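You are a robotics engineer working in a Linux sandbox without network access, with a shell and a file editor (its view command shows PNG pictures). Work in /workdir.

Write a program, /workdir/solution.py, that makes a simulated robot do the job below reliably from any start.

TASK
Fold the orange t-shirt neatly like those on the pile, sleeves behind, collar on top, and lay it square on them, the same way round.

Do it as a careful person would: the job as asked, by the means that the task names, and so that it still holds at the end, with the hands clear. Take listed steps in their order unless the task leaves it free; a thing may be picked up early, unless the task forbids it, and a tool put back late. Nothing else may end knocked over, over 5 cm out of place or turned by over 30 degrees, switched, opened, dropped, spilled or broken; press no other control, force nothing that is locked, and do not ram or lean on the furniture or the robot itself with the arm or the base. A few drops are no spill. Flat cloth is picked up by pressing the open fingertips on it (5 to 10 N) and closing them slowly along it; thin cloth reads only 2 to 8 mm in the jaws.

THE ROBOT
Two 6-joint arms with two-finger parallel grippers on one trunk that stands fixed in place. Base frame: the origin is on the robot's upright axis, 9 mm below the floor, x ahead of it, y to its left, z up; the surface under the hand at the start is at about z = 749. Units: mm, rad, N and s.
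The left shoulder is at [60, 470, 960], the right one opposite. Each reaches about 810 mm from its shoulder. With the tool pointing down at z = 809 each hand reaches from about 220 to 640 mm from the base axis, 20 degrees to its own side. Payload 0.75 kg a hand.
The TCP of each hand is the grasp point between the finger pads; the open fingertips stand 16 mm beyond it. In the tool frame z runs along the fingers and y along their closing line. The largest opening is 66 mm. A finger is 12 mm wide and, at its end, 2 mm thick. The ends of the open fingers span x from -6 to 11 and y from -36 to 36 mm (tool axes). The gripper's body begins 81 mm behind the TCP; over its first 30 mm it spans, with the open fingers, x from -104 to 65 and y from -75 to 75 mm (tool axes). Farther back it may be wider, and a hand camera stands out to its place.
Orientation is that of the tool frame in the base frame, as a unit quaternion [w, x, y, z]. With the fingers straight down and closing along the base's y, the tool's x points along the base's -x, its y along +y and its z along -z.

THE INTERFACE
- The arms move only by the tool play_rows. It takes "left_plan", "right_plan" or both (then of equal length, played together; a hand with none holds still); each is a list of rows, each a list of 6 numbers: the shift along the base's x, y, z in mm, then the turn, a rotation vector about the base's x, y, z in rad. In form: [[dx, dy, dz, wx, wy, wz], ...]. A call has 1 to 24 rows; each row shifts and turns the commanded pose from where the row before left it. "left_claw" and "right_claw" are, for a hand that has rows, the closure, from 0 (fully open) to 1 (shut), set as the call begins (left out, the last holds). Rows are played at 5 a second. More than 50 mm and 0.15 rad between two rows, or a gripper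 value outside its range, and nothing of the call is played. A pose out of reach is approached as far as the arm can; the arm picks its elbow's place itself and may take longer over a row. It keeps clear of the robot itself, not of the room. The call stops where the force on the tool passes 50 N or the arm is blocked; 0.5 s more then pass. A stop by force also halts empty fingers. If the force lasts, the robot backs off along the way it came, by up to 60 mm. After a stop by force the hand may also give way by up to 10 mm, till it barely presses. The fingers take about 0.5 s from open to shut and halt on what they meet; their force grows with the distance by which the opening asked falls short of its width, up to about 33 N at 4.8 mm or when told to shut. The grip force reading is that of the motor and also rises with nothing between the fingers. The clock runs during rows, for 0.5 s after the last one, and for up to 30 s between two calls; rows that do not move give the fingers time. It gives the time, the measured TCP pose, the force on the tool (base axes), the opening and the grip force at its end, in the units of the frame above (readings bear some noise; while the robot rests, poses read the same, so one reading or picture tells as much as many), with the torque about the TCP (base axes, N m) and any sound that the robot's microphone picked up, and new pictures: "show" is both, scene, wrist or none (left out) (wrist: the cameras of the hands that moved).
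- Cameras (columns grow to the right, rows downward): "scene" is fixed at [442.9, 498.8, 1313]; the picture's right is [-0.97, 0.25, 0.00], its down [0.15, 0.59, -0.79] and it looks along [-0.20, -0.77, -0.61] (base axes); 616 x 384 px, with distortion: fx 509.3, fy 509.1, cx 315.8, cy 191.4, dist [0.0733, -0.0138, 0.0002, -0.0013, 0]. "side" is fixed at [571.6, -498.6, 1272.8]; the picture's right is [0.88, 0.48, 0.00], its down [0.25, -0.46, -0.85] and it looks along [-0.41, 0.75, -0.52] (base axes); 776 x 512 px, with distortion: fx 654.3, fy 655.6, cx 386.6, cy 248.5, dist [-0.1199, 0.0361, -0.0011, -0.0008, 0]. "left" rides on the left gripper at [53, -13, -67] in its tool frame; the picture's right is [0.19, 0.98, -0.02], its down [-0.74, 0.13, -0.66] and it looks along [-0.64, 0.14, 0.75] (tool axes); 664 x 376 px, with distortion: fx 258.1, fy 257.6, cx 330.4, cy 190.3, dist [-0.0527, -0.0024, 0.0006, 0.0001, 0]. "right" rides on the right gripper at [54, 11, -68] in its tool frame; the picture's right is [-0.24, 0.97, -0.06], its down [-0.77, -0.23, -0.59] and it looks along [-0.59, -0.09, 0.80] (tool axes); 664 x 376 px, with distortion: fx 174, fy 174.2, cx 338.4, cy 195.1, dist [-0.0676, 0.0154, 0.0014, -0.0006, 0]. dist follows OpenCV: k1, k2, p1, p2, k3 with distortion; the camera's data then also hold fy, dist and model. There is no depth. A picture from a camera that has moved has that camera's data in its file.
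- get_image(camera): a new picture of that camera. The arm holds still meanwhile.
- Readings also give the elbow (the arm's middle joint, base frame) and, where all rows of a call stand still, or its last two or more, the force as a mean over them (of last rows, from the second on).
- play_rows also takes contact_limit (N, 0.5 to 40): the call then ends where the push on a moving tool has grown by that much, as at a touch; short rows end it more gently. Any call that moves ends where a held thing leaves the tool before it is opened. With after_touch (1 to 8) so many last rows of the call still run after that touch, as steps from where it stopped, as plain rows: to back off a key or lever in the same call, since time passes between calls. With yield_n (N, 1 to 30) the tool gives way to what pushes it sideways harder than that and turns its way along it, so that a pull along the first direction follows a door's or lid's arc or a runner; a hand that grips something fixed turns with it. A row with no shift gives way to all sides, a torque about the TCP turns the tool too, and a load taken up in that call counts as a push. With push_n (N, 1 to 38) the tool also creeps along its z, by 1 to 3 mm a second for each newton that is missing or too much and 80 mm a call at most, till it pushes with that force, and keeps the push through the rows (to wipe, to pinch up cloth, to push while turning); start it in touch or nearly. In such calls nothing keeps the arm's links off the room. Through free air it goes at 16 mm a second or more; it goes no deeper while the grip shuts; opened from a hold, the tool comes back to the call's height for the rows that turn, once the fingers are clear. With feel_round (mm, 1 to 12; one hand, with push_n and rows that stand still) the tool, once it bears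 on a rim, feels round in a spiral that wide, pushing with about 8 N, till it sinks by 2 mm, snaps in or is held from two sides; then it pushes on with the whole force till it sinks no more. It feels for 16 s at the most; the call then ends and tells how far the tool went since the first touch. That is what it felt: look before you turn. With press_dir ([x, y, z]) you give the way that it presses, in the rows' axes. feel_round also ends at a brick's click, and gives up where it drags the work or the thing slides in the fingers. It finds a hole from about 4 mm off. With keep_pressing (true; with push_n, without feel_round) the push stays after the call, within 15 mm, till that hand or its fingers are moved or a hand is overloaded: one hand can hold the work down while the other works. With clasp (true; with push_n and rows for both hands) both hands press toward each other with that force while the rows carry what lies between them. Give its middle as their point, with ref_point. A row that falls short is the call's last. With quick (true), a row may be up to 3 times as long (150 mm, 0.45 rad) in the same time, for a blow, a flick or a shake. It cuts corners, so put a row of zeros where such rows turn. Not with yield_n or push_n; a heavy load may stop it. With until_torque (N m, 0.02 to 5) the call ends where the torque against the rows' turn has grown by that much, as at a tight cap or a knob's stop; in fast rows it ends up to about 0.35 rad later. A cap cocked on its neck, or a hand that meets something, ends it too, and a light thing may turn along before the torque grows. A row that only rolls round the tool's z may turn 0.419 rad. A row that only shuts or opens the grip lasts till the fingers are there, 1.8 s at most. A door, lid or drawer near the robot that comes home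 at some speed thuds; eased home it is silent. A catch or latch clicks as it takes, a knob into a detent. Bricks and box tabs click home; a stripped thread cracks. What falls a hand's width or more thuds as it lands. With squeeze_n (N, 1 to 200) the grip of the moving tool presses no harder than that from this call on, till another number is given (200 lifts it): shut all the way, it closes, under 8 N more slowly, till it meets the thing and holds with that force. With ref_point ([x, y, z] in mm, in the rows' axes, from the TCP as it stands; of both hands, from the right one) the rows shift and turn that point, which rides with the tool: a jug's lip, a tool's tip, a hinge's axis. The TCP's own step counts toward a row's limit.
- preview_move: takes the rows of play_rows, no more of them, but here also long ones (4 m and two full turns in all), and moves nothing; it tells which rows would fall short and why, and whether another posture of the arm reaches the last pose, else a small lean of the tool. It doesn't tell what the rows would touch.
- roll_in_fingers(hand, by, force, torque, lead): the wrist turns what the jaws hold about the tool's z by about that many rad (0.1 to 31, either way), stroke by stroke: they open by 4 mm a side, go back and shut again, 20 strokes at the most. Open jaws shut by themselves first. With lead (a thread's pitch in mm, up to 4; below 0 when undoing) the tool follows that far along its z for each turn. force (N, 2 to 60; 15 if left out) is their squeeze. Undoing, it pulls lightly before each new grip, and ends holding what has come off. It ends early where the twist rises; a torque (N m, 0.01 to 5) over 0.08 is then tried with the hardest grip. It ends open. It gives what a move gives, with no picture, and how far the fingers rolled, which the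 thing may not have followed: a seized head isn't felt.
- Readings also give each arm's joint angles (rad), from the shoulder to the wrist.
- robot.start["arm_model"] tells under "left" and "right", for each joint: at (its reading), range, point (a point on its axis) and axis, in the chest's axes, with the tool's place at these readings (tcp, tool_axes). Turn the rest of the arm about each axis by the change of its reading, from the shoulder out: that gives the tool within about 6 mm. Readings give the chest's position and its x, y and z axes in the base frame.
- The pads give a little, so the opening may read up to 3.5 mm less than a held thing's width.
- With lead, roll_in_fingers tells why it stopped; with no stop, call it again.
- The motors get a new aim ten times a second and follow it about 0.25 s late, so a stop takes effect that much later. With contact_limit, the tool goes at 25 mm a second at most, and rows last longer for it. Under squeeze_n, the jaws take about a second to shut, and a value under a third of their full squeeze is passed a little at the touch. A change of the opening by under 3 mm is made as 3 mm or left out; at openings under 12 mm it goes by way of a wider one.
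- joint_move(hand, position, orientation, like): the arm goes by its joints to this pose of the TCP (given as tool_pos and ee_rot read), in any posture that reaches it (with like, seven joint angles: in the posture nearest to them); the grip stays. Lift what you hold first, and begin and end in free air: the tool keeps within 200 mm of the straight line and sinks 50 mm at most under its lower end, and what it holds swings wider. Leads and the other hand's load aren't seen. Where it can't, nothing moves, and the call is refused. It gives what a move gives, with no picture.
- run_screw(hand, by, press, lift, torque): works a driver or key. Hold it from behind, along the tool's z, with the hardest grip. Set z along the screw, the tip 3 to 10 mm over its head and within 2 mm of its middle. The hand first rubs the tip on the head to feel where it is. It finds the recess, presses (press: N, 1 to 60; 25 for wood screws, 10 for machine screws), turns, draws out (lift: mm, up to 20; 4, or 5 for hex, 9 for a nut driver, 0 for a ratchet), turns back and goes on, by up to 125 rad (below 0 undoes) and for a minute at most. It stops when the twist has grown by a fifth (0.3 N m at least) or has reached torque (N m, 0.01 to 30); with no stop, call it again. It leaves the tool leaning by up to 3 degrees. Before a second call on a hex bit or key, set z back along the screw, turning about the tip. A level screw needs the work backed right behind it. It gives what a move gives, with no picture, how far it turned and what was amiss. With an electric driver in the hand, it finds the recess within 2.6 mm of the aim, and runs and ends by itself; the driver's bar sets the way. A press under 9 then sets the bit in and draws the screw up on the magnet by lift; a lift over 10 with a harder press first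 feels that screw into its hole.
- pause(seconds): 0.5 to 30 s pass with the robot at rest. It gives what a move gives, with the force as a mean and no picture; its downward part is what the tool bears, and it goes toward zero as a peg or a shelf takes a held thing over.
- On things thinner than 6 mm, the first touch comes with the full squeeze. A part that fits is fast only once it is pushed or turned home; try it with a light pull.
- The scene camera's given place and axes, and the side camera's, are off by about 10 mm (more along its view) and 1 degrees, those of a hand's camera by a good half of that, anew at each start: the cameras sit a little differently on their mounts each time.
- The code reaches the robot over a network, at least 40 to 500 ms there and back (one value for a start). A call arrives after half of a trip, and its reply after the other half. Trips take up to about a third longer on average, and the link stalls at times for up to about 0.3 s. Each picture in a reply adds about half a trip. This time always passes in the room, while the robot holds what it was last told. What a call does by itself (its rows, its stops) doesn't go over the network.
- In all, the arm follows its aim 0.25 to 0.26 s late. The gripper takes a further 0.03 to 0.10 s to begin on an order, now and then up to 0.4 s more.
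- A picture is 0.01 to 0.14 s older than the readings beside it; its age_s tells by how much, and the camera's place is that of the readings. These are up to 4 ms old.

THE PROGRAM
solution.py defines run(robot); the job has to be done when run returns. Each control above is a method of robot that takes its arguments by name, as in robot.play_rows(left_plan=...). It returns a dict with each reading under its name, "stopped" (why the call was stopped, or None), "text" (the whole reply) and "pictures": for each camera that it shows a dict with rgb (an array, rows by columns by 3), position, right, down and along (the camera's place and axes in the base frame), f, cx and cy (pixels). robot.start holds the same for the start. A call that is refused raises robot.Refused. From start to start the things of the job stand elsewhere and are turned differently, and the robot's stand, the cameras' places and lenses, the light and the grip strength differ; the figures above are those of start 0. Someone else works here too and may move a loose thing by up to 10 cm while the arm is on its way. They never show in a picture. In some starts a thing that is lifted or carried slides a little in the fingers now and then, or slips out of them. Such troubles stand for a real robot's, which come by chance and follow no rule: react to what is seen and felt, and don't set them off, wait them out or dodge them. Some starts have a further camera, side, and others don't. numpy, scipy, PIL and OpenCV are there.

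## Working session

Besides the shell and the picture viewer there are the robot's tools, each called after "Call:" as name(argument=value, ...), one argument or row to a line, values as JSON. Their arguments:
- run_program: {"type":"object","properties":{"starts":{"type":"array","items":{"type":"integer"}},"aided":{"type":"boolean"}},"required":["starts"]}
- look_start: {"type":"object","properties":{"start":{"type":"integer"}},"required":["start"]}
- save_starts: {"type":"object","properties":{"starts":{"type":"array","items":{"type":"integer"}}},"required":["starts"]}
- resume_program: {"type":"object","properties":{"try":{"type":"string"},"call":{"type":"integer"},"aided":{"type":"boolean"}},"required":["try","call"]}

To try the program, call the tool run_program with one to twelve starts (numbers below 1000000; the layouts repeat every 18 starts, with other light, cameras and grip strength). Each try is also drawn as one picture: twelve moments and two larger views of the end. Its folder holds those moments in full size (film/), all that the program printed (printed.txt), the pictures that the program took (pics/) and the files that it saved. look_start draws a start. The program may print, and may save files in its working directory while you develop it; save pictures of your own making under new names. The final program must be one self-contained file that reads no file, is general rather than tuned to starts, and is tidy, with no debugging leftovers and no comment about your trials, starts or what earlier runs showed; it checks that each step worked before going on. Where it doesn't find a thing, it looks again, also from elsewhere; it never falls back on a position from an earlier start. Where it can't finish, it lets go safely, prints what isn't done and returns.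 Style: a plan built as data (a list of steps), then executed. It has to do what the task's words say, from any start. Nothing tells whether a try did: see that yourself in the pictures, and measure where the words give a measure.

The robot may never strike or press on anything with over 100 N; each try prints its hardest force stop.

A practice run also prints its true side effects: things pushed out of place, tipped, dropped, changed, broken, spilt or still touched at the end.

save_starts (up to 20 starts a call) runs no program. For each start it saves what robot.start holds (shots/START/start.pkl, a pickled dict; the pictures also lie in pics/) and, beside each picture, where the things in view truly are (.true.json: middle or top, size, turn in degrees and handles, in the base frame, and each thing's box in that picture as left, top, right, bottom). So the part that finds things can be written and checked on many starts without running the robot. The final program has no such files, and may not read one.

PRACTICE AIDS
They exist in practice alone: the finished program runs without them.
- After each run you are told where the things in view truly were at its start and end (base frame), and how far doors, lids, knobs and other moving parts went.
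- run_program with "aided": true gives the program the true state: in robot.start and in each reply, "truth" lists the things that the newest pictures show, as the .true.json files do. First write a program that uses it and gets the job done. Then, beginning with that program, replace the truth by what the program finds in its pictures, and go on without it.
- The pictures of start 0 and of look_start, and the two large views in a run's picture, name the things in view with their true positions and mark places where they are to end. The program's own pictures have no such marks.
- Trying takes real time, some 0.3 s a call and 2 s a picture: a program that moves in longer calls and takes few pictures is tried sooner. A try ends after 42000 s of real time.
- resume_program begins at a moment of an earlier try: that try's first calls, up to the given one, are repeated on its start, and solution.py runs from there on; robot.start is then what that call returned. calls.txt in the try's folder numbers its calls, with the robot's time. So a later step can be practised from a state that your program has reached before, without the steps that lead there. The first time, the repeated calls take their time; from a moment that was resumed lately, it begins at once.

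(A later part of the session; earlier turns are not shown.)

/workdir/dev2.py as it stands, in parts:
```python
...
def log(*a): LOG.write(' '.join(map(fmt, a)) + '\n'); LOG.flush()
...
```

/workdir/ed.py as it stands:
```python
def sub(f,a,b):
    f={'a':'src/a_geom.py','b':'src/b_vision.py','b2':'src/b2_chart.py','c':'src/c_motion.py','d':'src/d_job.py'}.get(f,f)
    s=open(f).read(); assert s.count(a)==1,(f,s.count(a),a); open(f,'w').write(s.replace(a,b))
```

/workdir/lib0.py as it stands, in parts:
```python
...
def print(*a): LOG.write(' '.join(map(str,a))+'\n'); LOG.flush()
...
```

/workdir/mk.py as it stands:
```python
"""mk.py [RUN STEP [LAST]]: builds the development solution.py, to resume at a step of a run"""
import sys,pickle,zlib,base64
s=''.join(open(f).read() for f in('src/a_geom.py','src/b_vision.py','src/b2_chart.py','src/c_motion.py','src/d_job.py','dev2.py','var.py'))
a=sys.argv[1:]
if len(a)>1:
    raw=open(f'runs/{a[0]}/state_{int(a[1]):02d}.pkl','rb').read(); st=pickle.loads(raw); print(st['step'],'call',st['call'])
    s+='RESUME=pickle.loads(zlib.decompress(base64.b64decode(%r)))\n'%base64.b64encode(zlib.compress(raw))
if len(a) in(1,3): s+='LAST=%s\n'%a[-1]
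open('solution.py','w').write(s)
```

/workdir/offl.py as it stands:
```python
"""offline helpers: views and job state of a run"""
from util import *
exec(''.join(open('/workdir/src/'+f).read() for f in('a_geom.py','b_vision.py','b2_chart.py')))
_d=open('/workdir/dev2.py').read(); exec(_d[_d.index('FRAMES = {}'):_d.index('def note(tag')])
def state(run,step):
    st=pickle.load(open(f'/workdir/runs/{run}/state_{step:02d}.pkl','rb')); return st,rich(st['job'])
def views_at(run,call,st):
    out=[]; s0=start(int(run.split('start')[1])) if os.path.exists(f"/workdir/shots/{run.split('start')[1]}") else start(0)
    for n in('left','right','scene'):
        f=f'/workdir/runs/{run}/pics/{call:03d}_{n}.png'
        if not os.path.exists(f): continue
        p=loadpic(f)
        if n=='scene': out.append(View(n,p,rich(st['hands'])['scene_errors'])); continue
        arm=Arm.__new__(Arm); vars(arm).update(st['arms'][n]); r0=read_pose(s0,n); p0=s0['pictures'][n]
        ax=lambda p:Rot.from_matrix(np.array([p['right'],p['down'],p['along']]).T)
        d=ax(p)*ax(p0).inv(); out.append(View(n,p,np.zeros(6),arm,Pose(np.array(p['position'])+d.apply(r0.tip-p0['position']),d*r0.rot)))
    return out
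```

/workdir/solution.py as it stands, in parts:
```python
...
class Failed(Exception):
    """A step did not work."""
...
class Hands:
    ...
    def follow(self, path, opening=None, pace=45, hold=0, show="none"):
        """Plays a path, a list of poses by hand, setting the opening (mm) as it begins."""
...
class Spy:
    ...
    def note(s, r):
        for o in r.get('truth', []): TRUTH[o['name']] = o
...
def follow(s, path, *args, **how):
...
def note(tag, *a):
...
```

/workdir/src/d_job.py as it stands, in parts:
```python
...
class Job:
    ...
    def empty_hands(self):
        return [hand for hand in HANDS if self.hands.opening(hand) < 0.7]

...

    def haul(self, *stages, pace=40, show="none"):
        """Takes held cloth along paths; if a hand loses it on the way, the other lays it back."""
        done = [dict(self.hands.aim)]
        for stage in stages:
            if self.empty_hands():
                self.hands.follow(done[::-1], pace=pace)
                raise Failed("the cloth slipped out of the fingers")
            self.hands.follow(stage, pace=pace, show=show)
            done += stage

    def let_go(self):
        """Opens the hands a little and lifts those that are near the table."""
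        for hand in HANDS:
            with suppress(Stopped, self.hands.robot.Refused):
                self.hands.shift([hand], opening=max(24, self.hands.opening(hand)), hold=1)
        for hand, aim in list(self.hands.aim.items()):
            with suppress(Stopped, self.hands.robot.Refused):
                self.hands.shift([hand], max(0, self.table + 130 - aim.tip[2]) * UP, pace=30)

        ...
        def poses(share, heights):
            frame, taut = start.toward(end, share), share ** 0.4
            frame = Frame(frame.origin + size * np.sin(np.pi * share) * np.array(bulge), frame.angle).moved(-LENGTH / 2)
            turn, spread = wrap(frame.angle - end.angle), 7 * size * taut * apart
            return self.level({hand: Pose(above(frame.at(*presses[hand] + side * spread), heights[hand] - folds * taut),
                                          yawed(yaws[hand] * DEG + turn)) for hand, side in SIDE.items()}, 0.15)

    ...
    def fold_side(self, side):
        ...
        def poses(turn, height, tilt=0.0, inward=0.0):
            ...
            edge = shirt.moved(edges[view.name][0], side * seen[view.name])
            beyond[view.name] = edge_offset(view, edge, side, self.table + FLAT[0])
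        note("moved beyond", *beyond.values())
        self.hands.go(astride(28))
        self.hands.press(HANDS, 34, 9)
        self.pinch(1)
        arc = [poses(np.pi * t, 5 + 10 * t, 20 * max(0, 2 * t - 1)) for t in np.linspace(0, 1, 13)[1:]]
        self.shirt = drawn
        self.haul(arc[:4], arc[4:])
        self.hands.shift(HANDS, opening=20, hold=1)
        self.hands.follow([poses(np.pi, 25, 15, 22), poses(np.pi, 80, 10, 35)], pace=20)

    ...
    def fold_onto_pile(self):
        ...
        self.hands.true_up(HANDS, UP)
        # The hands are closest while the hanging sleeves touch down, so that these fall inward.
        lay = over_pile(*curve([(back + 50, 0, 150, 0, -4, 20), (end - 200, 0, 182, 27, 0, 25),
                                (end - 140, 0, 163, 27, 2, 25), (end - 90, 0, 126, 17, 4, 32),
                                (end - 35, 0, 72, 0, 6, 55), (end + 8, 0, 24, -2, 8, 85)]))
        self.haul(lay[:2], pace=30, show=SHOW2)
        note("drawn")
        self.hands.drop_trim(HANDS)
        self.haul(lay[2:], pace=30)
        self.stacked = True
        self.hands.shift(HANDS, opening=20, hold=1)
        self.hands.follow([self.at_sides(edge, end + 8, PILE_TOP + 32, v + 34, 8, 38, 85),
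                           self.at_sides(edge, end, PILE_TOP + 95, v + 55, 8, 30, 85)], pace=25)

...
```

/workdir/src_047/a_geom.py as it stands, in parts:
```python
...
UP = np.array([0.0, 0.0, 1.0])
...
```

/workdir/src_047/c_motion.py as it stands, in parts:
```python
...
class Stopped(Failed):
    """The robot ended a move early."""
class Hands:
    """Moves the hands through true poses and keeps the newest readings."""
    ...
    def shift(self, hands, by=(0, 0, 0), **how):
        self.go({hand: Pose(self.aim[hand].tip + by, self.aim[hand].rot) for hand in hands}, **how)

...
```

```bash
cd /workdir && awk '$1>=35 && $1<=44 || $1>=52 && $1<=63' runs/051_start64/log.txt | grep -vE '^#|TRUE' | cut -c1-230; echo; awk '$1>=32 && $1<=42' runs/051_start37/log.txt | grep -vE '^#|TRUE' | cut -c1-230; grep -l 'left the tool' runs/*/log.txt; grep -l 'slipped' runs/*/log.txt; cat t_clr.py
```

```text
35 swing<hover<fold_side l t 77.8 aim [583. 185. 777.] err [-6.5  2.7 -2. ] rot [-0.   2.4 -0.5] z [ -4. -32. -95.] q [ 21.  70. -78.] Fz 1.4 w 35.9   384
35 swing<hover<fold_side r t 77.8 aim [511. -87. 777.] err [-5.3 -4.  -2.1] rot [-0.5  2.4  0.1] z [ -4.  20. -98.] q [ 12.  70. -58.] Fz 1.9 w 35.6   385
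36 fold_side<attempt l t 79.5 aim [599. 185. 765.] err [ 0.8  0.5 -1.7] rot [-0.1  0.3  0. ] z [ -3. -48. -87.] q [ 32.  65. -87.] Fz 2.1 w 35.9   386
36 fold_side<attempt r t 79.5 aim [513. -87. 765.] err [2.2 1.9 1.4] rot [ 0.9  0.1 -0.2] z [ -4.  20. -98.] q [ 12.  67. -58.] Fz 2.8 w 35.6   386
37 press<fold_side l t 80.8 aim [599. 185. 731.] err [ 5.7 -1.3  7.3] rot [-0.8 -0.5  0.2] z [ -2. -48. -88.] q [ 34.  61. -89.] Fz 8.9 w 36.4   392
37 press<fold_side r t 80.8 aim [513. -87. 731.] err [3.5 2.  8.1] rot [ 1.1 -0.3 -0.3] z [ -4.  20. -98.] q [ 12.  64. -59.] Fz 7.5 w 35.9   392
38 shift<pinch l t 82.0 aim [599. 185. 732.] err [ 5.1 -3.8  6.5] rot [-1.5 -0.8  0.2] z [ -2. -48. -88.] q [ 34.  60. -90.] Fz 8.6 w 2.3   410
38 shift<pinch r t 82.0 aim [513. -87. 732.] err [2.4 3.8 7.6] rot [ 1.4 -0.2 -0.1] z [ -4.  20. -98.] q [ 12.  64. -59.] Fz 8.3 w 1.6   410
39 haul<fold_side<attempt l t 84.6 aim [533. 187. 833.] err [0. 0. 0.] rot [0. 0. 0.] z [  -1.   -0. -100.] q [  1.  75. -63.] Fz -0.6 w 2.1 stopped in row 7 (right hand): the held thing left the tool; the commanded pose is now th
39 haul<fold_side<attempt r t 84.6 aim [485. -92. 774.] err [0. 0. 0.] rot [0. 0. 0.] z [  -2.    0. -100.] q [ -0.  73. -49.] Fz 0.3 w 0.0 stopped in row 7 (right hand): the held thing left the tool; the commanded pose is now the
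40 shift<let_go l t 85.7 aim [533. 187. 833.] err [-0.   0.2  0. ] rot [-0.   0.  -0.2] z [  -1.   -0. -100.] q [  1.  75. -63.] Fz 0.0 w 24.2   450
41 shift<let_go r t 87.3 aim [485. -92. 774.] err [ 1.1  1.  -0.1] rot [ 0.2 -0.3 -0. ] z [  -2.    0. -100.] q [ -0.  73. -49.] Fz 0.0 w 23.9   451
42 shift<let_go l t 88.3 aim [533. 187. 867.] err [ -1.6   1.5 -13.6] rot [ 0.8  1.3 -0.1] z [  -1.   -0. -100.] q [  1.  81. -63.] Fz -2.7 w 24.2   452
43 shift<let_go r t 89.7 aim [485. -92. 867.] err [ -0.2   0.3 -14.7] rot [-1.   1.2 -0. ] z [   3.    4. -100.] q [  0.  79. -49.] Fz -3.1 w 23.9   453
44 swing<survey<see_shirt l t 92.2 aim [ 340.  293. 1037.] err [ 6.8 -4.1  5.2] rot [-0.2 -0.5 -0.3] z [  -1.    6. -100.] q [ -2.  90. -53.] Fz 1.7 w 65.8   455
44 swing<survey<see_shirt r t 92.2 aim [ 340. -127. 1037.] err [ 6.7  3.6 -4.8] rot [-1.1  0.3  0.4] z [  -1.   -6. -100.] q [ -3. 100. -32.] Fz -2.6 w 65.5   455
52 swing<hover<fold_side l t 107.2 aim [550. 184. 777.] err [-4.5 -0.7  0.5] rot [ 0.2  0.2 -0.1] z [  -4.   -2. -100.] q [  3.  73. -65.] Fz 1.2 w 35.9   522
52 swing<hover<fold_side r t 107.2 aim [505. -88. 777.] err [1.4 0.1 2.9] rot [-0.  -0.1 -0.3] z [ -4.  14. -99.] q [  8.  71. -53.] Fz 1.0 w 35.6   522
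53 fold_side<attempt l t 108.7 aim [552. 184. 765.] err [-1.1 -0.8  0.6] rot [-0.   0.1 -0.2] z [  -4.   -4. -100.] q [  4.  72. -66.] Fz 1.1 w 35.9   523
53 fold_side<attempt r t 108.7 aim [509. -88. 765.] err [1.5 4.4 8. ] rot [ 0.2 -0.5 -0.2] z [ -4.  16. -99.] q [  8.  69. -54.] Fz 1.5 w 35.6   523
54 press<fold_side l t 109.9 aim [552. 184. 731.] err [ 1.9 -1.8  6.6] rot [-0.5 -0.6 -0.3] z [  -4.   -4. -100.] q [  4.  69. -67.] Fz 3.9 w 35.9   529
54 press<fold_side r t 109.9 aim [509. -88. 731.] err [0.8 3.3 8.9] rot [ 0.3 -0.5 -0.4] z [ -4.  16. -99.] q [  9.  65. -55.] Fz 1.9 w 35.6   529
55 press<fold_side l t 110.7 aim [552. 184. 727.] err [ 2.3 -2.   9.8] rot [-0.6 -0.6 -0.3] z [  -4.   -4. -100.] q [  4.  68. -67.] Fz 6.6 w 36.1   537
55 press<fold_side r t 110.7 aim [509. -88. 726.] err [ 2.3  4.9 14. ] rot [ 1.  -0.7 -0.4] z [ -3.  17. -99.] q [ 10.  63. -55.] Fz 10.1 w 35.9   537
56 press<fold_side l t 111.5 aim [552. 184. 725.] err [ 2.4 -2.  11.5] rot [-0.6 -0.6 -0.3] z [  -4.   -4. -100.] q [  4.  68. -67.] Fz 9.3 w 36.1   549
57 shift<pinch l t 112.7 aim [552. 184. 726.] err [ 2.7 -3.2 10.7] rot [-1.  -0.7 -0.2] z [  -4.   -4. -100.] q [  4.  68. -67.] Fz 9.5 w 3.1   566
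57 shift<pinch r t 112.7 aim [509. -88. 727.] err [ 1.7  6.7 13.1] rot [ 1.3 -1.1 -0.3] z [ -3.  17. -99.] q [ 10.  62. -56.] Fz 8.6 w 2.1   566
58 haul<fold_side<attempt l t 114.4 aim [484. 184. 841.] err [ 3.   0.1 -6. ] rot [-0.1  0.2 -0.4] z [   0.    0. -100.] q [  1.  68. -61.] Fz -0.6 w 3.1   588
58 haul<fold_side<attempt r t 114.4 aim [475. -87. 792.] err [-0.8  0.6 -8.7] rot [-0.3  0.5  0.5] z [   0.    0. -100.] q [ -1.  73. -47.] Fz -2.0 w 2.1   588
59 haul<fold_side<attempt l t 116.8 aim [287. 186. 770.] err [0. 0. 0.] rot [0. 0. 0.] z [ 35.  -2. -93.] q [-41.  27.   5.] Fz 3.2 w 3.1  ["left hand out of reach, approached as far as the arm can: row 8 (row 8: the arm would mee
59 haul<fold_side<attempt r t 116.8 aim [375. -85. 760.] err [0. 0. 0.] rot [0. 0. 0.] z [ 35.   1. -94.] q [-28.  39. -12.] Fz 1.1 w 2.1  ["left hand out of reach, approached as far as the arm can: row 8 (row 8: the arm would mee
60 shift<fold_side l t 118.0 aim [287. 186. 770.] err [-0.4  0.3 -1.2] rot [0.2 0.2 0. ] z [ 35.  -2. -93.] q [-41.  27.   5.] Fz 1.1 w 20.0   629
60 shift<fold_side r t 118.0 aim [375. -85. 760.] err [ 0.3 -1.   0.1] rot [-0.2 -0.2 -0.5] z [ 35.   1. -94.] q [-29.  39. -11.] Fz -0.5 w 20.3   629
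62 follow<follow<fold_side l t 119.6 aim [284. 187. 768.] err [0. 0. 0.] rot [0. 0. 0.] z [ 34.  -1. -94.] q [-40.  27.   4.] Fz -2.3 w 20.0  ["left hand out of reach, approached as far as the arm can: row 1 (row 1: the arm would 
62 follow<follow<fold_side r t 119.6 aim [356. -92. 765.] err [0. 0. 0.] rot [0. 0. 0.] z [ 27.  -2. -96.] q [-21.  43. -17.] Fz -3.4 w 20.3  ["left hand out of reach, approached as far as the arm can: row 1 (row 1: the arm would 
62 fold_side<attempt<execut l t 119.6 aim [284. 187. 768.] err [0. 0. 0.] rot [0. 0. 0.] z [ 34.  -1. -94.] q [-40.  27.   4.] Fz -2.3 w 20.0  ["left hand out of reach, approached as far as the arm can: row 1 (row 1: the arm would
62 fold_side<attempt<execut r t 119.6 aim [356. -92. 765.] err [0. 0. 0.] rot [0. 0. 0.] z [ 27.  -2. -96.] q [-21.  43. -17.] Fz -3.4 w 20.3  ["left hand out of reach, approached as far as the arm can: row 1 (row 1: the arm would
63 swing<survey<see_shirt l t 122.1 aim [ 340.  295. 1037.] err [-4.8 -0.4 -5.7] rot [ 0.5  1.2 -0.3] z [  -1.    6. -100.] q [ -2.  89. -52.] Fz -2.7 w 65.8   660
63 swing<survey<see_shirt r t 122.1 aim [ 340. -125. 1037.] err [-0.9 11.5  5.8] rot [ 0.6 -0.8  0.3] z [  -1.   -6. -100.] q [ -3.  99. -30.] Fz -2.2 w 65.8   660

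32 swing<hover<fold_side l t 81.6 aim [574. 187. 778.] err [-6.9  2.8 -2.8] rot [0.  2.3 0. ] z [ -4. -22. -97.] q [ 12.  73. -65.] Fz 1.9 w 36.0   384
32 swing<hover<fold_side r t 81.6 aim [507. -85. 778.] err [-4.8 -1.9 -1.3] rot [-0.7  2.3 -0.2] z [ -5.  18. -98.] q [ 12.  76. -58.] Fz 0.6 w 36.0   384
33 fold_side<attempt l t 83.5 aim [594. 187. 766.] err [ 0.7  0.6 -3.6] rot [0.2 0.4 0. ] z [ -3. -41. -91.] q [ 24.  67. -75.] Fz 1.7 w 36.0   385
33 fold_side<attempt r t 83.5 aim [510. -85. 766.] err [0.4 1.7 1.3] rot [0.2 0.1 0.2] z [ -5.  20. -98.] q [ 12.  72. -60.] Fz 1.6 w 36.0   385
34 press<fold_side l t 84.9 aim [594. 187. 732.] err [ 3.6 -1.8  7.1] rot [-0.8  0.1  0.2] z [ -1. -41. -91.] q [ 25.  63. -77.] Fz 7.5 w 36.2   393
34 press<fold_side r t 84.9 aim [510. -85. 732.] err [2.2 2.7 8.1] rot [ 0.5 -0.2 -0. ] z [ -5.  20. -98.] q [ 13.  69. -61.] Fz 7.1 w 36.2   393
35 shift<pinch l t 86.2 aim [594. 187. 733.] err [ 3.8 -4.9  6.3] rot [-1.4 -0.3  0.1] z [ -1. -41. -91.] q [ 26.  63. -78.] Fz 8.4 w 2.4   410
35 shift<pinch r t 86.2 aim [510. -85. 733.] err [1.8 4.9 7.8] rot [ 0.9 -0.3  0.3] z [ -5.  20. -98.] q [ 13.  68. -61.] Fz 8.8 w 2.3   410
36 haul<fold_side<attempt l t 88.2 aim [518. 186. 853.] err [  0.2  -2.4 -14.7] rot [ 0.2  1.  -0.2] z [   0.    0. -100.] q [ -2.  77. -54.] Fz -1.1 w 2.4   436
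36 haul<fold_side<attempt r t 88.2 aim [478. -85. 791.] err [  0.2  -0.9 -12. ] rot [-0.4  1.   0.2] z [   0.    0. -100.] q [  1.  78. -51.] Fz -2.8 w 2.2   436
37 haul<fold_side<attempt l t 90.7 aim [288. 181. 753.] err [ 3.3 -0.4  6.6] rot [-0.4 -0.3  0.6] z [ 34.   1. -94.] q [-43.  30.  13.] Fz 1.3 w 2.4   460
37 haul<fold_side<attempt r t 90.7 aim [381. -87. 753.] err [ 4.3 -2.   1.3] rot [0.2 0.3 0.3] z [ 34.   1. -94.] q [-25.  41. -19.] Fz -0.2 w 2.2   460
38 shift<fold_side l t 92.0 aim [288. 181. 753.] err [ 2.4 -0.5  5. ] rot [-0.4 -0.1  0.1] z [ 34.   1. -94.] q [-43.  30.  12.] Fz 0.8 w 20.4   473
38 shift<fold_side r t 92.0 aim [381. -87. 753.] err [ 3.8 -2.5 -0.2] rot [0.2 0.3 0.3] z [ 34.   1. -94.] q [-26.  41. -19.] Fz -1.0 w 20.2   473
40 follow<follow<fold_side l t 94.6 aim [253. 181. 818.] err [-4.2  2.  -4. ] rot [ 0.8  0.2 -0.2] z [ 17.   0. -98.] q [-17.  43. -12.] Fz -2.5 w 20.4   494
40 follow<follow<fold_side r t 94.6 aim [346. -88. 818.] err [-2.8 -2.2 -4.5] rot [-0.4  0.5 -0.1] z [ 17.   0. -98.] q [-10.  55. -31.] Fz -2.5 w 20.2   494
40 fold_side<attempt<execut l t 94.6 aim [253. 181. 818.] err [-4.2  2.  -4. ] rot [ 0.8  0.2 -0.2] z [ 17.   0. -98.] q [-17.  43. -12.] Fz -2.5 w 20.4   494
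40 fold_side<attempt<execut r t 94.6 aim [346. -88. 818.] err [-2.8 -2.2 -4.5] rot [-0.4  0.5 -0.1] z [ 17.   0. -98.] q [-10.  55. -31.] Fz -2.5 w 20.2   494
41 swing<survey<see_shirt l t 96.8 aim [ 340.  294. 1038.] err [-4.1 -6.3  0.1] rot [-0.   0.6  0. ] z [  -1.    6. -100.] q [ -5.  92. -46.] Fz -2.5 w 66.0   496
41 swing<survey<see_shirt r t 96.8 aim [ 340. -126. 1038.] err [-0.8  5.4  1.6] rot [-0.3  0.1  0. ] z [  -1.   -6. -100.] q [ -2. 103. -35.] Fz -3.4 w 66.0   496
42 swing<hover<slide_shirt l t 101.5 aim [367. 240. 798.] err [-1.  -2.1  6.6] rot [-0.3 -0.6 -0.3] z [   0.    0. -100.] q [ -3.  48. -18.] Fz 2.2 w 40.0   501
42 swing<hover<slide_shirt r t 101.5 aim [340. -24. 798.] err [ 0.5 -1.7  6.2] rot [-2.5 -0.5  0.2] z [   0.    0. -100.] q [-1. 73. 75.] Fz 1.3 w 40.0   501
runs/026_start0/log.txt
runs/031_start3/log.txt
runs/049_start71/log.txt
runs/051_start64/log.txt
from offl import *
import sys,re
np.set_printoptions(suppress=True,precision=1,linewidth=200)
def view(run,k,n,st):
    p=loadpic(f'runs/{run}/pics/{k}_{n}.png'); p0=loadpic(f'runs/{run}/pics/000_{n}.png'); s0=start(int(run.split('start')[1])%18)
    arm=Arm.__new__(Arm); vars(arm).update(st['arms'][n]); r0=read_pose(s0,n)
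    ax=lambda p:Rot.from_matrix(np.array([p['right'],p['down'],p['along']]).T); d=ax(p)*ax(p0).inv()
    return View(n,p,np.zeros(6),arm,Pose(np.array(p['position'])+d.apply(r0.tip-p0['position']),d*r0.rot))
R={}
for d in sorted(sum((glob.glob(f'runs/{r}_*') for r in sys.argv[1:]),[])):
    L=open(d+'/log.txt').read()
    for step,side,name in((3,1,'near'),(5,-1,'far')):
        st,job=state(d[5:],step); part=L.split('STEP fold in the '+name)[-1]; sh=job['shirt']
        t=float(re.search(r' t (\S+) aim',part)[1])
        aims={h:np.array(re.search(h[0]+r' t \S+ aim \[(.*?)\]',part)[1].split(),float) for h in HANDS}
        ks=[f.split('/')[-1][:3] for f in sorted(glob.glob(d+'/pics/*_scene.json')) if os.path.exists(f.replace('scene','left'))]
        ks=[k for k in ks if all(np.linalg.norm(np.array(json.load(open(f'{d}/pics/{k}_{h}.json'))['position'])-aims[h]-[0,SIDE[h]*65,70])<60 for h in HANDS)]
        for h,(u,v) in{"left": job['scale']*(315,238),"right": job['scale']*(45,166)}.items():
            V=view(d[5:],ks[-1],h,st); uu,vv=np.meshgrid(u+np.arange(-8,9,4.),v+np.arange(-60,41.),indexing='ij')
            m=V.from_above(ndimage.binary_fill_holes(orange_mask(V.rgb)).astype('u1'),sh.origin+np.stack([uu,side*vv],-1)@sh.axes,job['table']+2,0)
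            e=np.median((vv*m).max(1)); s=side_edges(job['cloth'],sh,u)[side]; a=side*sh.local(aims[h][:2])[1]
            R.setdefault((name,h),[]).append([s-v,e-v,e-s,a+18-e])
            if 0: print(d[5:],name,h,np.array(R[name,h][-1]))
print('seen-model hover-model hover-seen clearance')
for k,v in R.items(): print(k,np.mean(v,0),np.std(v,0),np.min(v,0),np.max(v,0))
F=[]
for d in sorted(sum((glob.glob(f'runs/{r}_*') for r in sys.argv[1:]),[])):
    pics,T,z=pickle.load(open(f'{d}/look_5strip.pkl','rb')); o=T['orange t-shirt']; c=np.array(o['corners'])[:,:2]; n=np.array(o['neck'][:2])
    c=c[np.argsort(np.linalg.norm(c-n,axis=1))]; G=Frame(n,heading(c[:2].mean(0)-c[2:].mean(0))); l=G.local(c)[:,1]; oc=G.local(np.array(o['own_corners'])[:,:2])[:,1]
    F.append([l[:2].max(),166-(l[2:].max()-oc[1]),-l[:2].min(),166-(oc[0]-l[2:].min()),-oc[2],oc[3]])
F=np.array(F); print('fold: near nape, near hem, far nape, far hem, tips',F.mean(0),F.std(0))
for i,(k,v) in enumerate(R.items()):
    v=np.array(v); ok=np.abs(v[:,1])<40; print(k,'slope',np.polyfit(v[ok,3],F[ok,i],1).round(2).tolist(),'r %.2f'%np.corrcoef(v[ok,3],F[ok,i])[0,1], 'tip r %.2f'%np.corrcoef(v[ok,3],F[ok,4+i//2])[0,1])
```

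```bash
cd /workdir && for r in 049 051; do for d in runs/${r}_*; do echo -n "${d#runs/} "; grep -E '^# (strip|moved beyond)' $d/log.txt | head -3 | tail -2| sed 's/np.float64//g' | tr '\n' ' ' | cut -c1-200; echo; done; done; ls runs/051_start64/pics | head -80 | tr '\n' ' '
```

```text
049_start54 # strip Box(470,43 159.9° 420x156) [(148.0), (154.0), (155.0), (157.0), (157.0)] @44 t108 # strip Box(633,119 -142.4° 413x151) [(144.0), (153.0), (151.0), (150.0), (157.0)] @50 t123 

049_start55 # strip Box(469,46 161.1° 423x159) [(146.0), (156.0), (158.0), (158.0), (161.0)] @44 t110 # strip Box(634,121 -140.8° 420x152) [(144.0), (148.0), (151.0), (154.0), (158.0)] @49 t123 

049_start56 # strip Box(365,79 93.2° 416x157) [(145.0), (152.0), (155.0), (158.0), (160.0)] @50 t109 # strip Box(471,45 161.3° 417x152) [(142.0), (147.0), (153.0), (154.0), (155.0)] @56 t123 

049_start58 # strip Box(372,88 89.0° 421x162) [(159.0), (163.0), (160.0), (158.0), (162.0)] @44 t95 # strip Box(470,44 160.3° 420x153) [(152.0), (150.0), (153.0), (152.0), (158.0)] @50 t109 

049_start59 # strip Box(362,79 91.7° 424x162) [(154.0), (158.0), (160.0), (162.0), (167.0)] @51 t123 # strip Box(468,48 160.4° 424x158) [(152.0), (155.0), (157.0), (159.0), (160.0)] @58 t140 

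049_start60 # strip Box(474,45 160.0° 418x156) [(148.0), (151.0), (155.0), (156.0), (162.0)] @44 t115 # strip Box(633,118 -143.7° 407x148) [(146.0), (148.0), (143.0), (143.0), (147.0)] @50 t129 

049_start61 # strip Box(394,86 93.1° 419x243) [(237.0), (234.0), (236.0), (314.0), (266.0)] @50 t110 # strip Box(369,83 92.3° 415x164) [(166.0), (162.0), (162.0), (162.0), (162.0)] @59 t132 

049_start63 # strip Box(471,47 160.1° 417x150) [(143.0), (144.0), (149.0), (150.0), (153.0)] @45 t104 # strip Box(640,122 -141.8° 412x146) [(142.0), (146.0), (144.0), (144.0), (153.0)] @51 t117 

049_start66 # strip Box(468,46 160.3° 421x156) [(158.0), (159.0), (154.0), (151.0), (150.0)] @49 t102 # strip Box(630,120 -143.3° 418x147) [(152.0), (152.0), (141.0), (146.0), (141.0)] @56 t115 

049_start68 # strip Box(468,47 160.1° 425x148) [(144.0), (147.0), (147.0), (146.0), (147.0)] @47 t96 # strip Box(635,121 -144.2° 424x141) [(141.0), (143.0), (139.0), (143.0), (138.0)] @52 t109 

049_start70 # strip Box(470,50 160.9° 418x158) [(143.0), (154.0), (158.0), (159.0), (158.0)] @44 t98 # strip Box(632,118 -142.6° 409x155) [(147.0), (155.0), (157.0), (154.0), (151.0)] @50 t111 

049_start71 # strip Box(369,89 91.9° 414x149) [(141.0), (143.0), (146.0), (151.0), (150.0)] @60 t133 # strip Box(475,48 160.8° 416x143) [(135.0), (140.0), (144.0), (143.0), (141.0)] @68 t152 

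051_start37 # moved beyond 20.0 3.0 @32 t82 # strip Box(363,82 88.4° 423x157) [(163.0), (157.0), (156.0), (152.0), (151.0)] @41 t97 

051_start38 # moved beyond 15.0 4.0 @31 t87 # strip Box(370,81 89.6° 422x157) [(156.0), (154.0), (154.0), (154.0), (158.0)] @39 t101 

051_start45 # moved beyond 8.0 4.0 @31 t87 # strip Box(366,80 89.6° 423x159) [(155.0), (156.0), (158.0), (156.0), (161.0)] @39 t102 

051_start51 # moved beyond 14.0 4.0 @32 t77 # strip Box(364,82 91.0° 423x158) [(156.0), (154.0), (155.0), (156.0), (159.0)] @41 t90 

051_start56 # moved beyond 16.0 3.0 @32 t78 # strip Box(361,78 91.1° 421x156) [(154.0), (152.0), (155.0), (154.0), (156.0)] @41 t91 

051_start58 # strip Box(386,89 90.6° 421x246) [(238.0), (236.0), (237.0), (320.0), (278.0)] @36 t78 # moved beyond 4.0 4.0 @38 t83 

051_start59 # moved beyond 9.0 3.0 @34 t90 # strip Box(368,80 88.8° 426x162) [(162.0), (163.0), (158.0), (159.0), (160.0)] @42 t104 

051_start61 # moved beyond 18.0 3.0 @30 t75 # strip Box(372,89 88.7° 421x154) [(152.0), (152.0), (152.0), (156.0), (157.0)] @38 t88 

051_start62 # moved beyond 12.0 2.0 @34 t79 # strip Box(369,82 91.5° 418x156) [(156.0), (153.0), (156.0), (154.0), (154.0)] @44 t94 

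051_start64 # moved beyond 16.0 2.0 @35 t78 # strip Box(413,82 88.3° 420x236) [(230.0), (232.0), (234.0), (255.0), (253.0)] @44 t92 

051_start67 # moved beyond 15.0 5.0 @34 t91 # strip Box(367,85 90.9° 420x158) [(155.0), (156.0), (157.0), (156.0), (155.0)] @43 t108 

051_start71 # moved beyond 14.0 4.0 @35 t92 # strip Box(368,84 90.8° 419x155) [(151.0), (150.0), (150.0), (156.0), (158.0)] @44 t108 

000_left.json 000_left.png 000_right.json 000_right.png 000_scene.json 000_scene.png 000_side.json 000_side.png 001_left.json 001_left.png 001_right.json 001_right.png 002_left.json 002_left.png 002_right.json 002_right.png 003_left.json 003_left.png 003_right.json 003_right.png 005_left.json 005_left.png 005_right.json 005_right.png 006_left.json 006_left.png 006_right.json 006_right.png 008_left.json 008_left.png 008_right.json 008_right.png 009_left.json 009_left.png 009_right.json 009_right.png 009_scene.json 009_scene.png 010_left.json 010_left.png 010_right.json 010_right.png 010_scene.json 010_scene.png 011_left.json 011_left.png 011_right.json 011_right.png 011_scene.json 011_scene.png 012_left.json 012_left.png 012_right.json 012_right.png 012_scene.json 012_scene.png 017_left.json 017_left.png 017_right.json 017_right.png 017_scene.json 017_scene.png 018_left.json 018_left.png 018_right.json 018_right.png 018_scene.json 018_scene.png 032_left.json 032_left.png 032_right.json 032_right.png 032_scene.json 032_scene.png 033_left.json 033_left.png 033_right.json 033_right.png 033_scene.json 033_scene.png 
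```

```bash
cd /workdir; for d in runs/049_start71 runs/031_start3 runs/026_start0; do echo $d; grep -B5 -m1 -A3 'left the tool' $d/log.txt | grep -v TRUE | cut -c1-220; done; python - <<'E'
import glob,re,numpy as np
W={}
for f in sorted(glob.glob('runs/04[0-9]_*/log.txt')+glob.glob('runs/05*/log.txt')):
    step=None
    for l in open(f):
        if l.startswith('# STEP'): step=l[7:].split(' @')[0]
        m=re.search(r'shift<pinch\S* (\w) .* w (\S+)',l)
        if m: W.setdefault((step,m[1],f[5:8]>='051'),[]).append(float(m[2]))
for k,v in sorted(W.items()): print(k,len(v),np.sort(v)[:14],np.median(v))
E
```

```text
runs/049_start71
35 press<fold_side r t 87.5 aim [517. -80. 741.] err [2.  2.9 4.6] rot [ 0.8 -0.  -0.1] z [ -8.  32. -94.] q [ 21.  60. -67.] Fz 8.6 w 35.4   448
36 shift<pinch l t 89.0 aim [579. 193. 742.] err [ 3.9 -2.9  5.2] rot [-1.1 -0.3  0.1] z [ -6. -28. -96.] q [ 17.  66. -74.] Fz 5.4 w 1.4   474
36 shift<pinch r t 89.0 aim [517. -80. 742.] err [2.9 4.6 4.3] rot [ 1.4 -0.2 -0.1] z [ -8.  32. -94.] q [ 22.  60. -67.] Fz 7.6 w 2.0   474
   RISK right [515. -80. 766.] [  0.  67. -52.] True 6.6
   RISK right [509. -80. 779.] [  0.  69. -51.] True 5.5
37 haul<fold_side<attempt l t 91.5 aim [528. 191. 828.] err [0. 0. 0.] rot [0. 0. 0.] z [  -2.    0. -100.] q [ -1.  74. -58.] Fz 0.1 w 0.0 stopped in row 6 (left hand): the held thing left the tool; the commanded pose i
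37 haul<fold_side<attempt r t 91.5 aim [491. -87. 775.] err [0. 0. 0.] rot [0. 0. 0.] z [   0.    1. -100.] q [  1.  70. -51.] Fz -0.4 w 2.0 stopped in row 6 (left hand): the held thing left the tool; the commanded pose 
# TROUBLE stopped in row 6 (left hand): the held thing left the tool; the commanded pose is now the measured one @37 t92
38 shift<let_go l t 92.8 aim [528. 191. 828.] err [ 0.7 -0.4 -1.3] rot [-0.2 -0.3  0. ] z [  -2.    0. -100.] q [ -1.  74. -58.] Fz 0.1 w 24.1   518
runs/031_start3
33 press<fold_side r t 100.2 aim [510. -90. 742.] err [3.7 0.1 7.4] rot [ 0.9 -0.2 -0.5] z [ -5.  19. -98.] q [  9.  63. -62.] Fz 7.9 w 36.0   597
34 shift<pinch l t 102.2 aim [577. 183. 743.] err [ 6.6 -2.   6.4] rot [-1.  -1.1  0.2] z [ -4. -25. -97.] q [ 20.  66. -75.] Fz 7.0 w 1.8   633
34 shift<pinch r t 102.2 aim [510. -90. 743.] err [1.5 3.4 7.2] rot [ 1.2 -0.2 -0.3] z [ -5.  19. -98.] q [ 10.  62. -63.] Fz 10.7 w 2.2   633
   RISK left [573. 183. 781.] [-0. 70. 60.] True 4.5
   RISK right [508. -90. 766.] [  0.  68. -51.] True 4.4
35 haul<fold_side<attempt l t 104.6 aim [549. 185. 801.] err [0. 0. 0.] rot [0. 0. 0.] z [  -1.   -0. -100.] q [  3.  74. -62.] Fz -0.6 w 0.0 stopped in row 4 (left hand): the held thing left the tool; the commanded pose
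35 haul<fold_side<attempt r t 104.6 aim [495. -96. 770.] err [0. 0. 0.] rot [0. 0. 0.] z [   1.    1. -100.] q [ -3.  69. -53.] Fz 0.4 w 2.2 stopped in row 4 (left hand): the held thing left the tool; the commanded pose 
# TROUBLE stopped in row 4 (left hand): the held thing left the tool; the commanded pose is now the measured one @35 t105
36 shift<let_go l t 106.0 aim [549. 185. 801.] err [ 0.2 -0.3 -0. ] rot [-0.  -0.   0.1] z [  -1.   -0. -100.] q [  3.  74. -62.] Fz 0.9 w 24.0   697
runs/026_start0
   RISK right [449. -68. 786.] [ 10.  78. -43.] True 5.5
   RISK left [531. 197. 790.] [-6. 83. 70.] True 7.9
   RISK right [454. -69. 775.] [ 12.  76. -44.] True 8.4
   RISK left [536. 197. 764.] [-6. 78. 70.] True 12.7
   RISK right [456. -69. 764.] [ 14.  76. -45.] True 10.2
22 haul<fold_side<attempt l t 51.6 aim [526. 196. 780.] err [0. 0. 0.] rot [0. 0. 0.] z [-17.  -2. -98.] q [  6.  81. -67.] Fz 0.4 w 2.1 stopped in row 8 (right hand): the held thing left the tool; the commanded pose is 
22 haul<fold_side<attempt r t 51.6 aim [450. -68. 769.] err [0. 0. 0.] rot [0. 0. 0.] z [-19.  11. -97.] q [ 11.  77. -46.] Fz -0.8 w 0.0 stopped in row 8 (right hand): the held thing left the tool; the commanded pose is
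# TROUBLE stopped in row 8 (right hand): the held thing left the tool; the commanded pose is now the measured one @22 t52
23 shift<let_go l t 52.8 aim [526. 196. 780.] err [ 0.2 -0.2 -0. ] rot [ 0.  0. -0.] z [-17.  -2. -98.] q [  6.  81. -67.] Fz 0.9 w 24.1   364
('fold in the far side', 'l', False) 93 [0.  0.  0.  0.  0.  0.  0.  0.  0.  0.  1.4 1.4 1.5 1.6] 2.2
('fold in the far side', 'l', True) 13 [1.6 1.7 1.9 2.  2.  2.1 2.2 2.2 2.2 2.2 2.3 2.4 3.1] 2.2
('fold in the far side', 'r', False) 93 [2.  2.  2.1 2.1 2.1 2.1 2.1 2.1 2.1 2.1 2.1 2.1 2.1 2.1] 2.2
('fold in the far side', 'r', True) 13 [1.6 1.9 2.  2.  2.1 2.1 2.1 2.2 2.2 2.2 2.3 2.3 2.5] 2.1
('fold in the near side', 'l', False) 86 [2.2 2.2 2.2 2.2 2.2 2.2 2.2 2.3 2.3 2.3 2.3 2.3 2.3 2.3] 2.4
('fold in the near side', 'l', True) 12 [2.2 2.3 2.3 2.3 2.4 2.4 2.5 2.5 2.5 2.6 2.6 2.6] 2.45
('fold in the near side', 'r', False) 86 [0.  0.  0.  0.  1.2 1.9 1.9 1.9 1.9 2.  2.  2.  2.  2. ] 2.25
('fold in the near side', 'r', True) 12 [2.1 2.2 2.2 2.2 2.2 2.3 2.3 2.4 2.4 2.5 2.7 2.8] 2.3
('fold the shirt in half on the pile', 'l', False) 82 [2.2 2.4 2.8 2.9 2.9 3.1 3.1 3.1 3.1 3.1 3.1 3.1 3.2 3.2] 3.4
('fold the shirt in half on the pile', 'l', True) 14 [2.9 3.1 3.1 3.2 3.2 3.2 3.4 3.4 3.5 3.6 3.6 3.7 3.7 3.8] 3.4
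('fold the shirt in half on the pile', 'r', False) 82 [2.9 2.9 2.9 3.  3.  3.  3.1 3.1 3.1 3.1 3.1 3.1 3.1 3.1] 3.2
('fold the shirt in half on the pile', 'r', True) 14 [0.  0.  2.1 2.9 3.  3.1 3.2 3.2 3.3 3.4 3.4 3.4 3.8 3.9] 3.2
```

```bash
cd /workdir && python - <<'E'
from ed import sub
s=open('src/d_job.py').read()
a=s.index('    def haul('); b=s.index('    def let_go(')
s=s[:a]+'''    def haul(self, path, onward=False, **how):
        """Takes held cloth along a path. If a hand loses it, the other goes back or, with onward, on alone."""
        way = [dict(self.hands.aim)] + path
        try:
            self.hands.follow(path, **how)
        except Stopped:
            if not self.empty_hands():
                raise
        if self.empty_hands():
            reached = np.argmin([np.linalg.norm(poses["left"].tip - self.hands.aim["left"].tip) for poses in way])
            note("TROUBLE lost", reached, len(way))
            self.hands.follow(way[reached::1 if onward else -1], **how)
            if not onward:
                raise Failed("the cloth slipped out of the fingers")

'''+s[b:]
open('src/d_job.py','w').write(s)
sub('d','        self.haul(arc[:4], arc[4:])\n','        self.haul(arc[:6], pace=40)\n        self.haul(arc[6:], onward=True, pace=40)\n')
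sub('d','self.haul(lay[2:], pace=30)','self.haul(lay[2:], onward=True, pace=30)')
E
python mk.py 051_start64 5 5; grep -c . solution.py
```

```text
fold in the far side call 51
1041
```

```bash
cd /workdir && python - <<'E'
from ed import sub
sub('d','opening, bite = 36, 23','opening, bite = 36, 26')
sub('d','crease = seen[hand] - v + self.width / 2 - 7','crease = seen[hand] + beyond[hand] / 3 - v + self.width / 2 - 7')
E
cat > var.py <<'E'
def variant(k):
    return {0: dict(drop=(3, 'left', 2)), 1: dict(drop=(3, 'right', 3)), 2: dict(drop=(5, 'left', 3)), 10: dict(drop=(5, 'right', 3))}.get(k, {})
_follow2 = Hands.follow
def follow2(s, path, *a, **k):
    d = VAR.get('drop')
    if d and STEP[0] == d[0] and sys._getframe(1).f_code.co_name == 'haul':
        del VAR['drop']
        _follow2(s, path[:d[2]], *a, **k)
        s.shift([d[1]], opening=25, hold=1); s.shift([d[1]], 25 * UP, hold=1); s.shift([d[1]], opening=0, hold=2)
        raise Stopped('dev drop')
    _follow2(s, path, *a, **k)
Hands.follow = follow2
E
python mk.py && python mock2.py 5 | tail -3
```

```text
# STEP pat the shirt flat @77 t141
# STEP slide the pile back to its place @82 t160
The orange shirt lies folded on the pile.
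```

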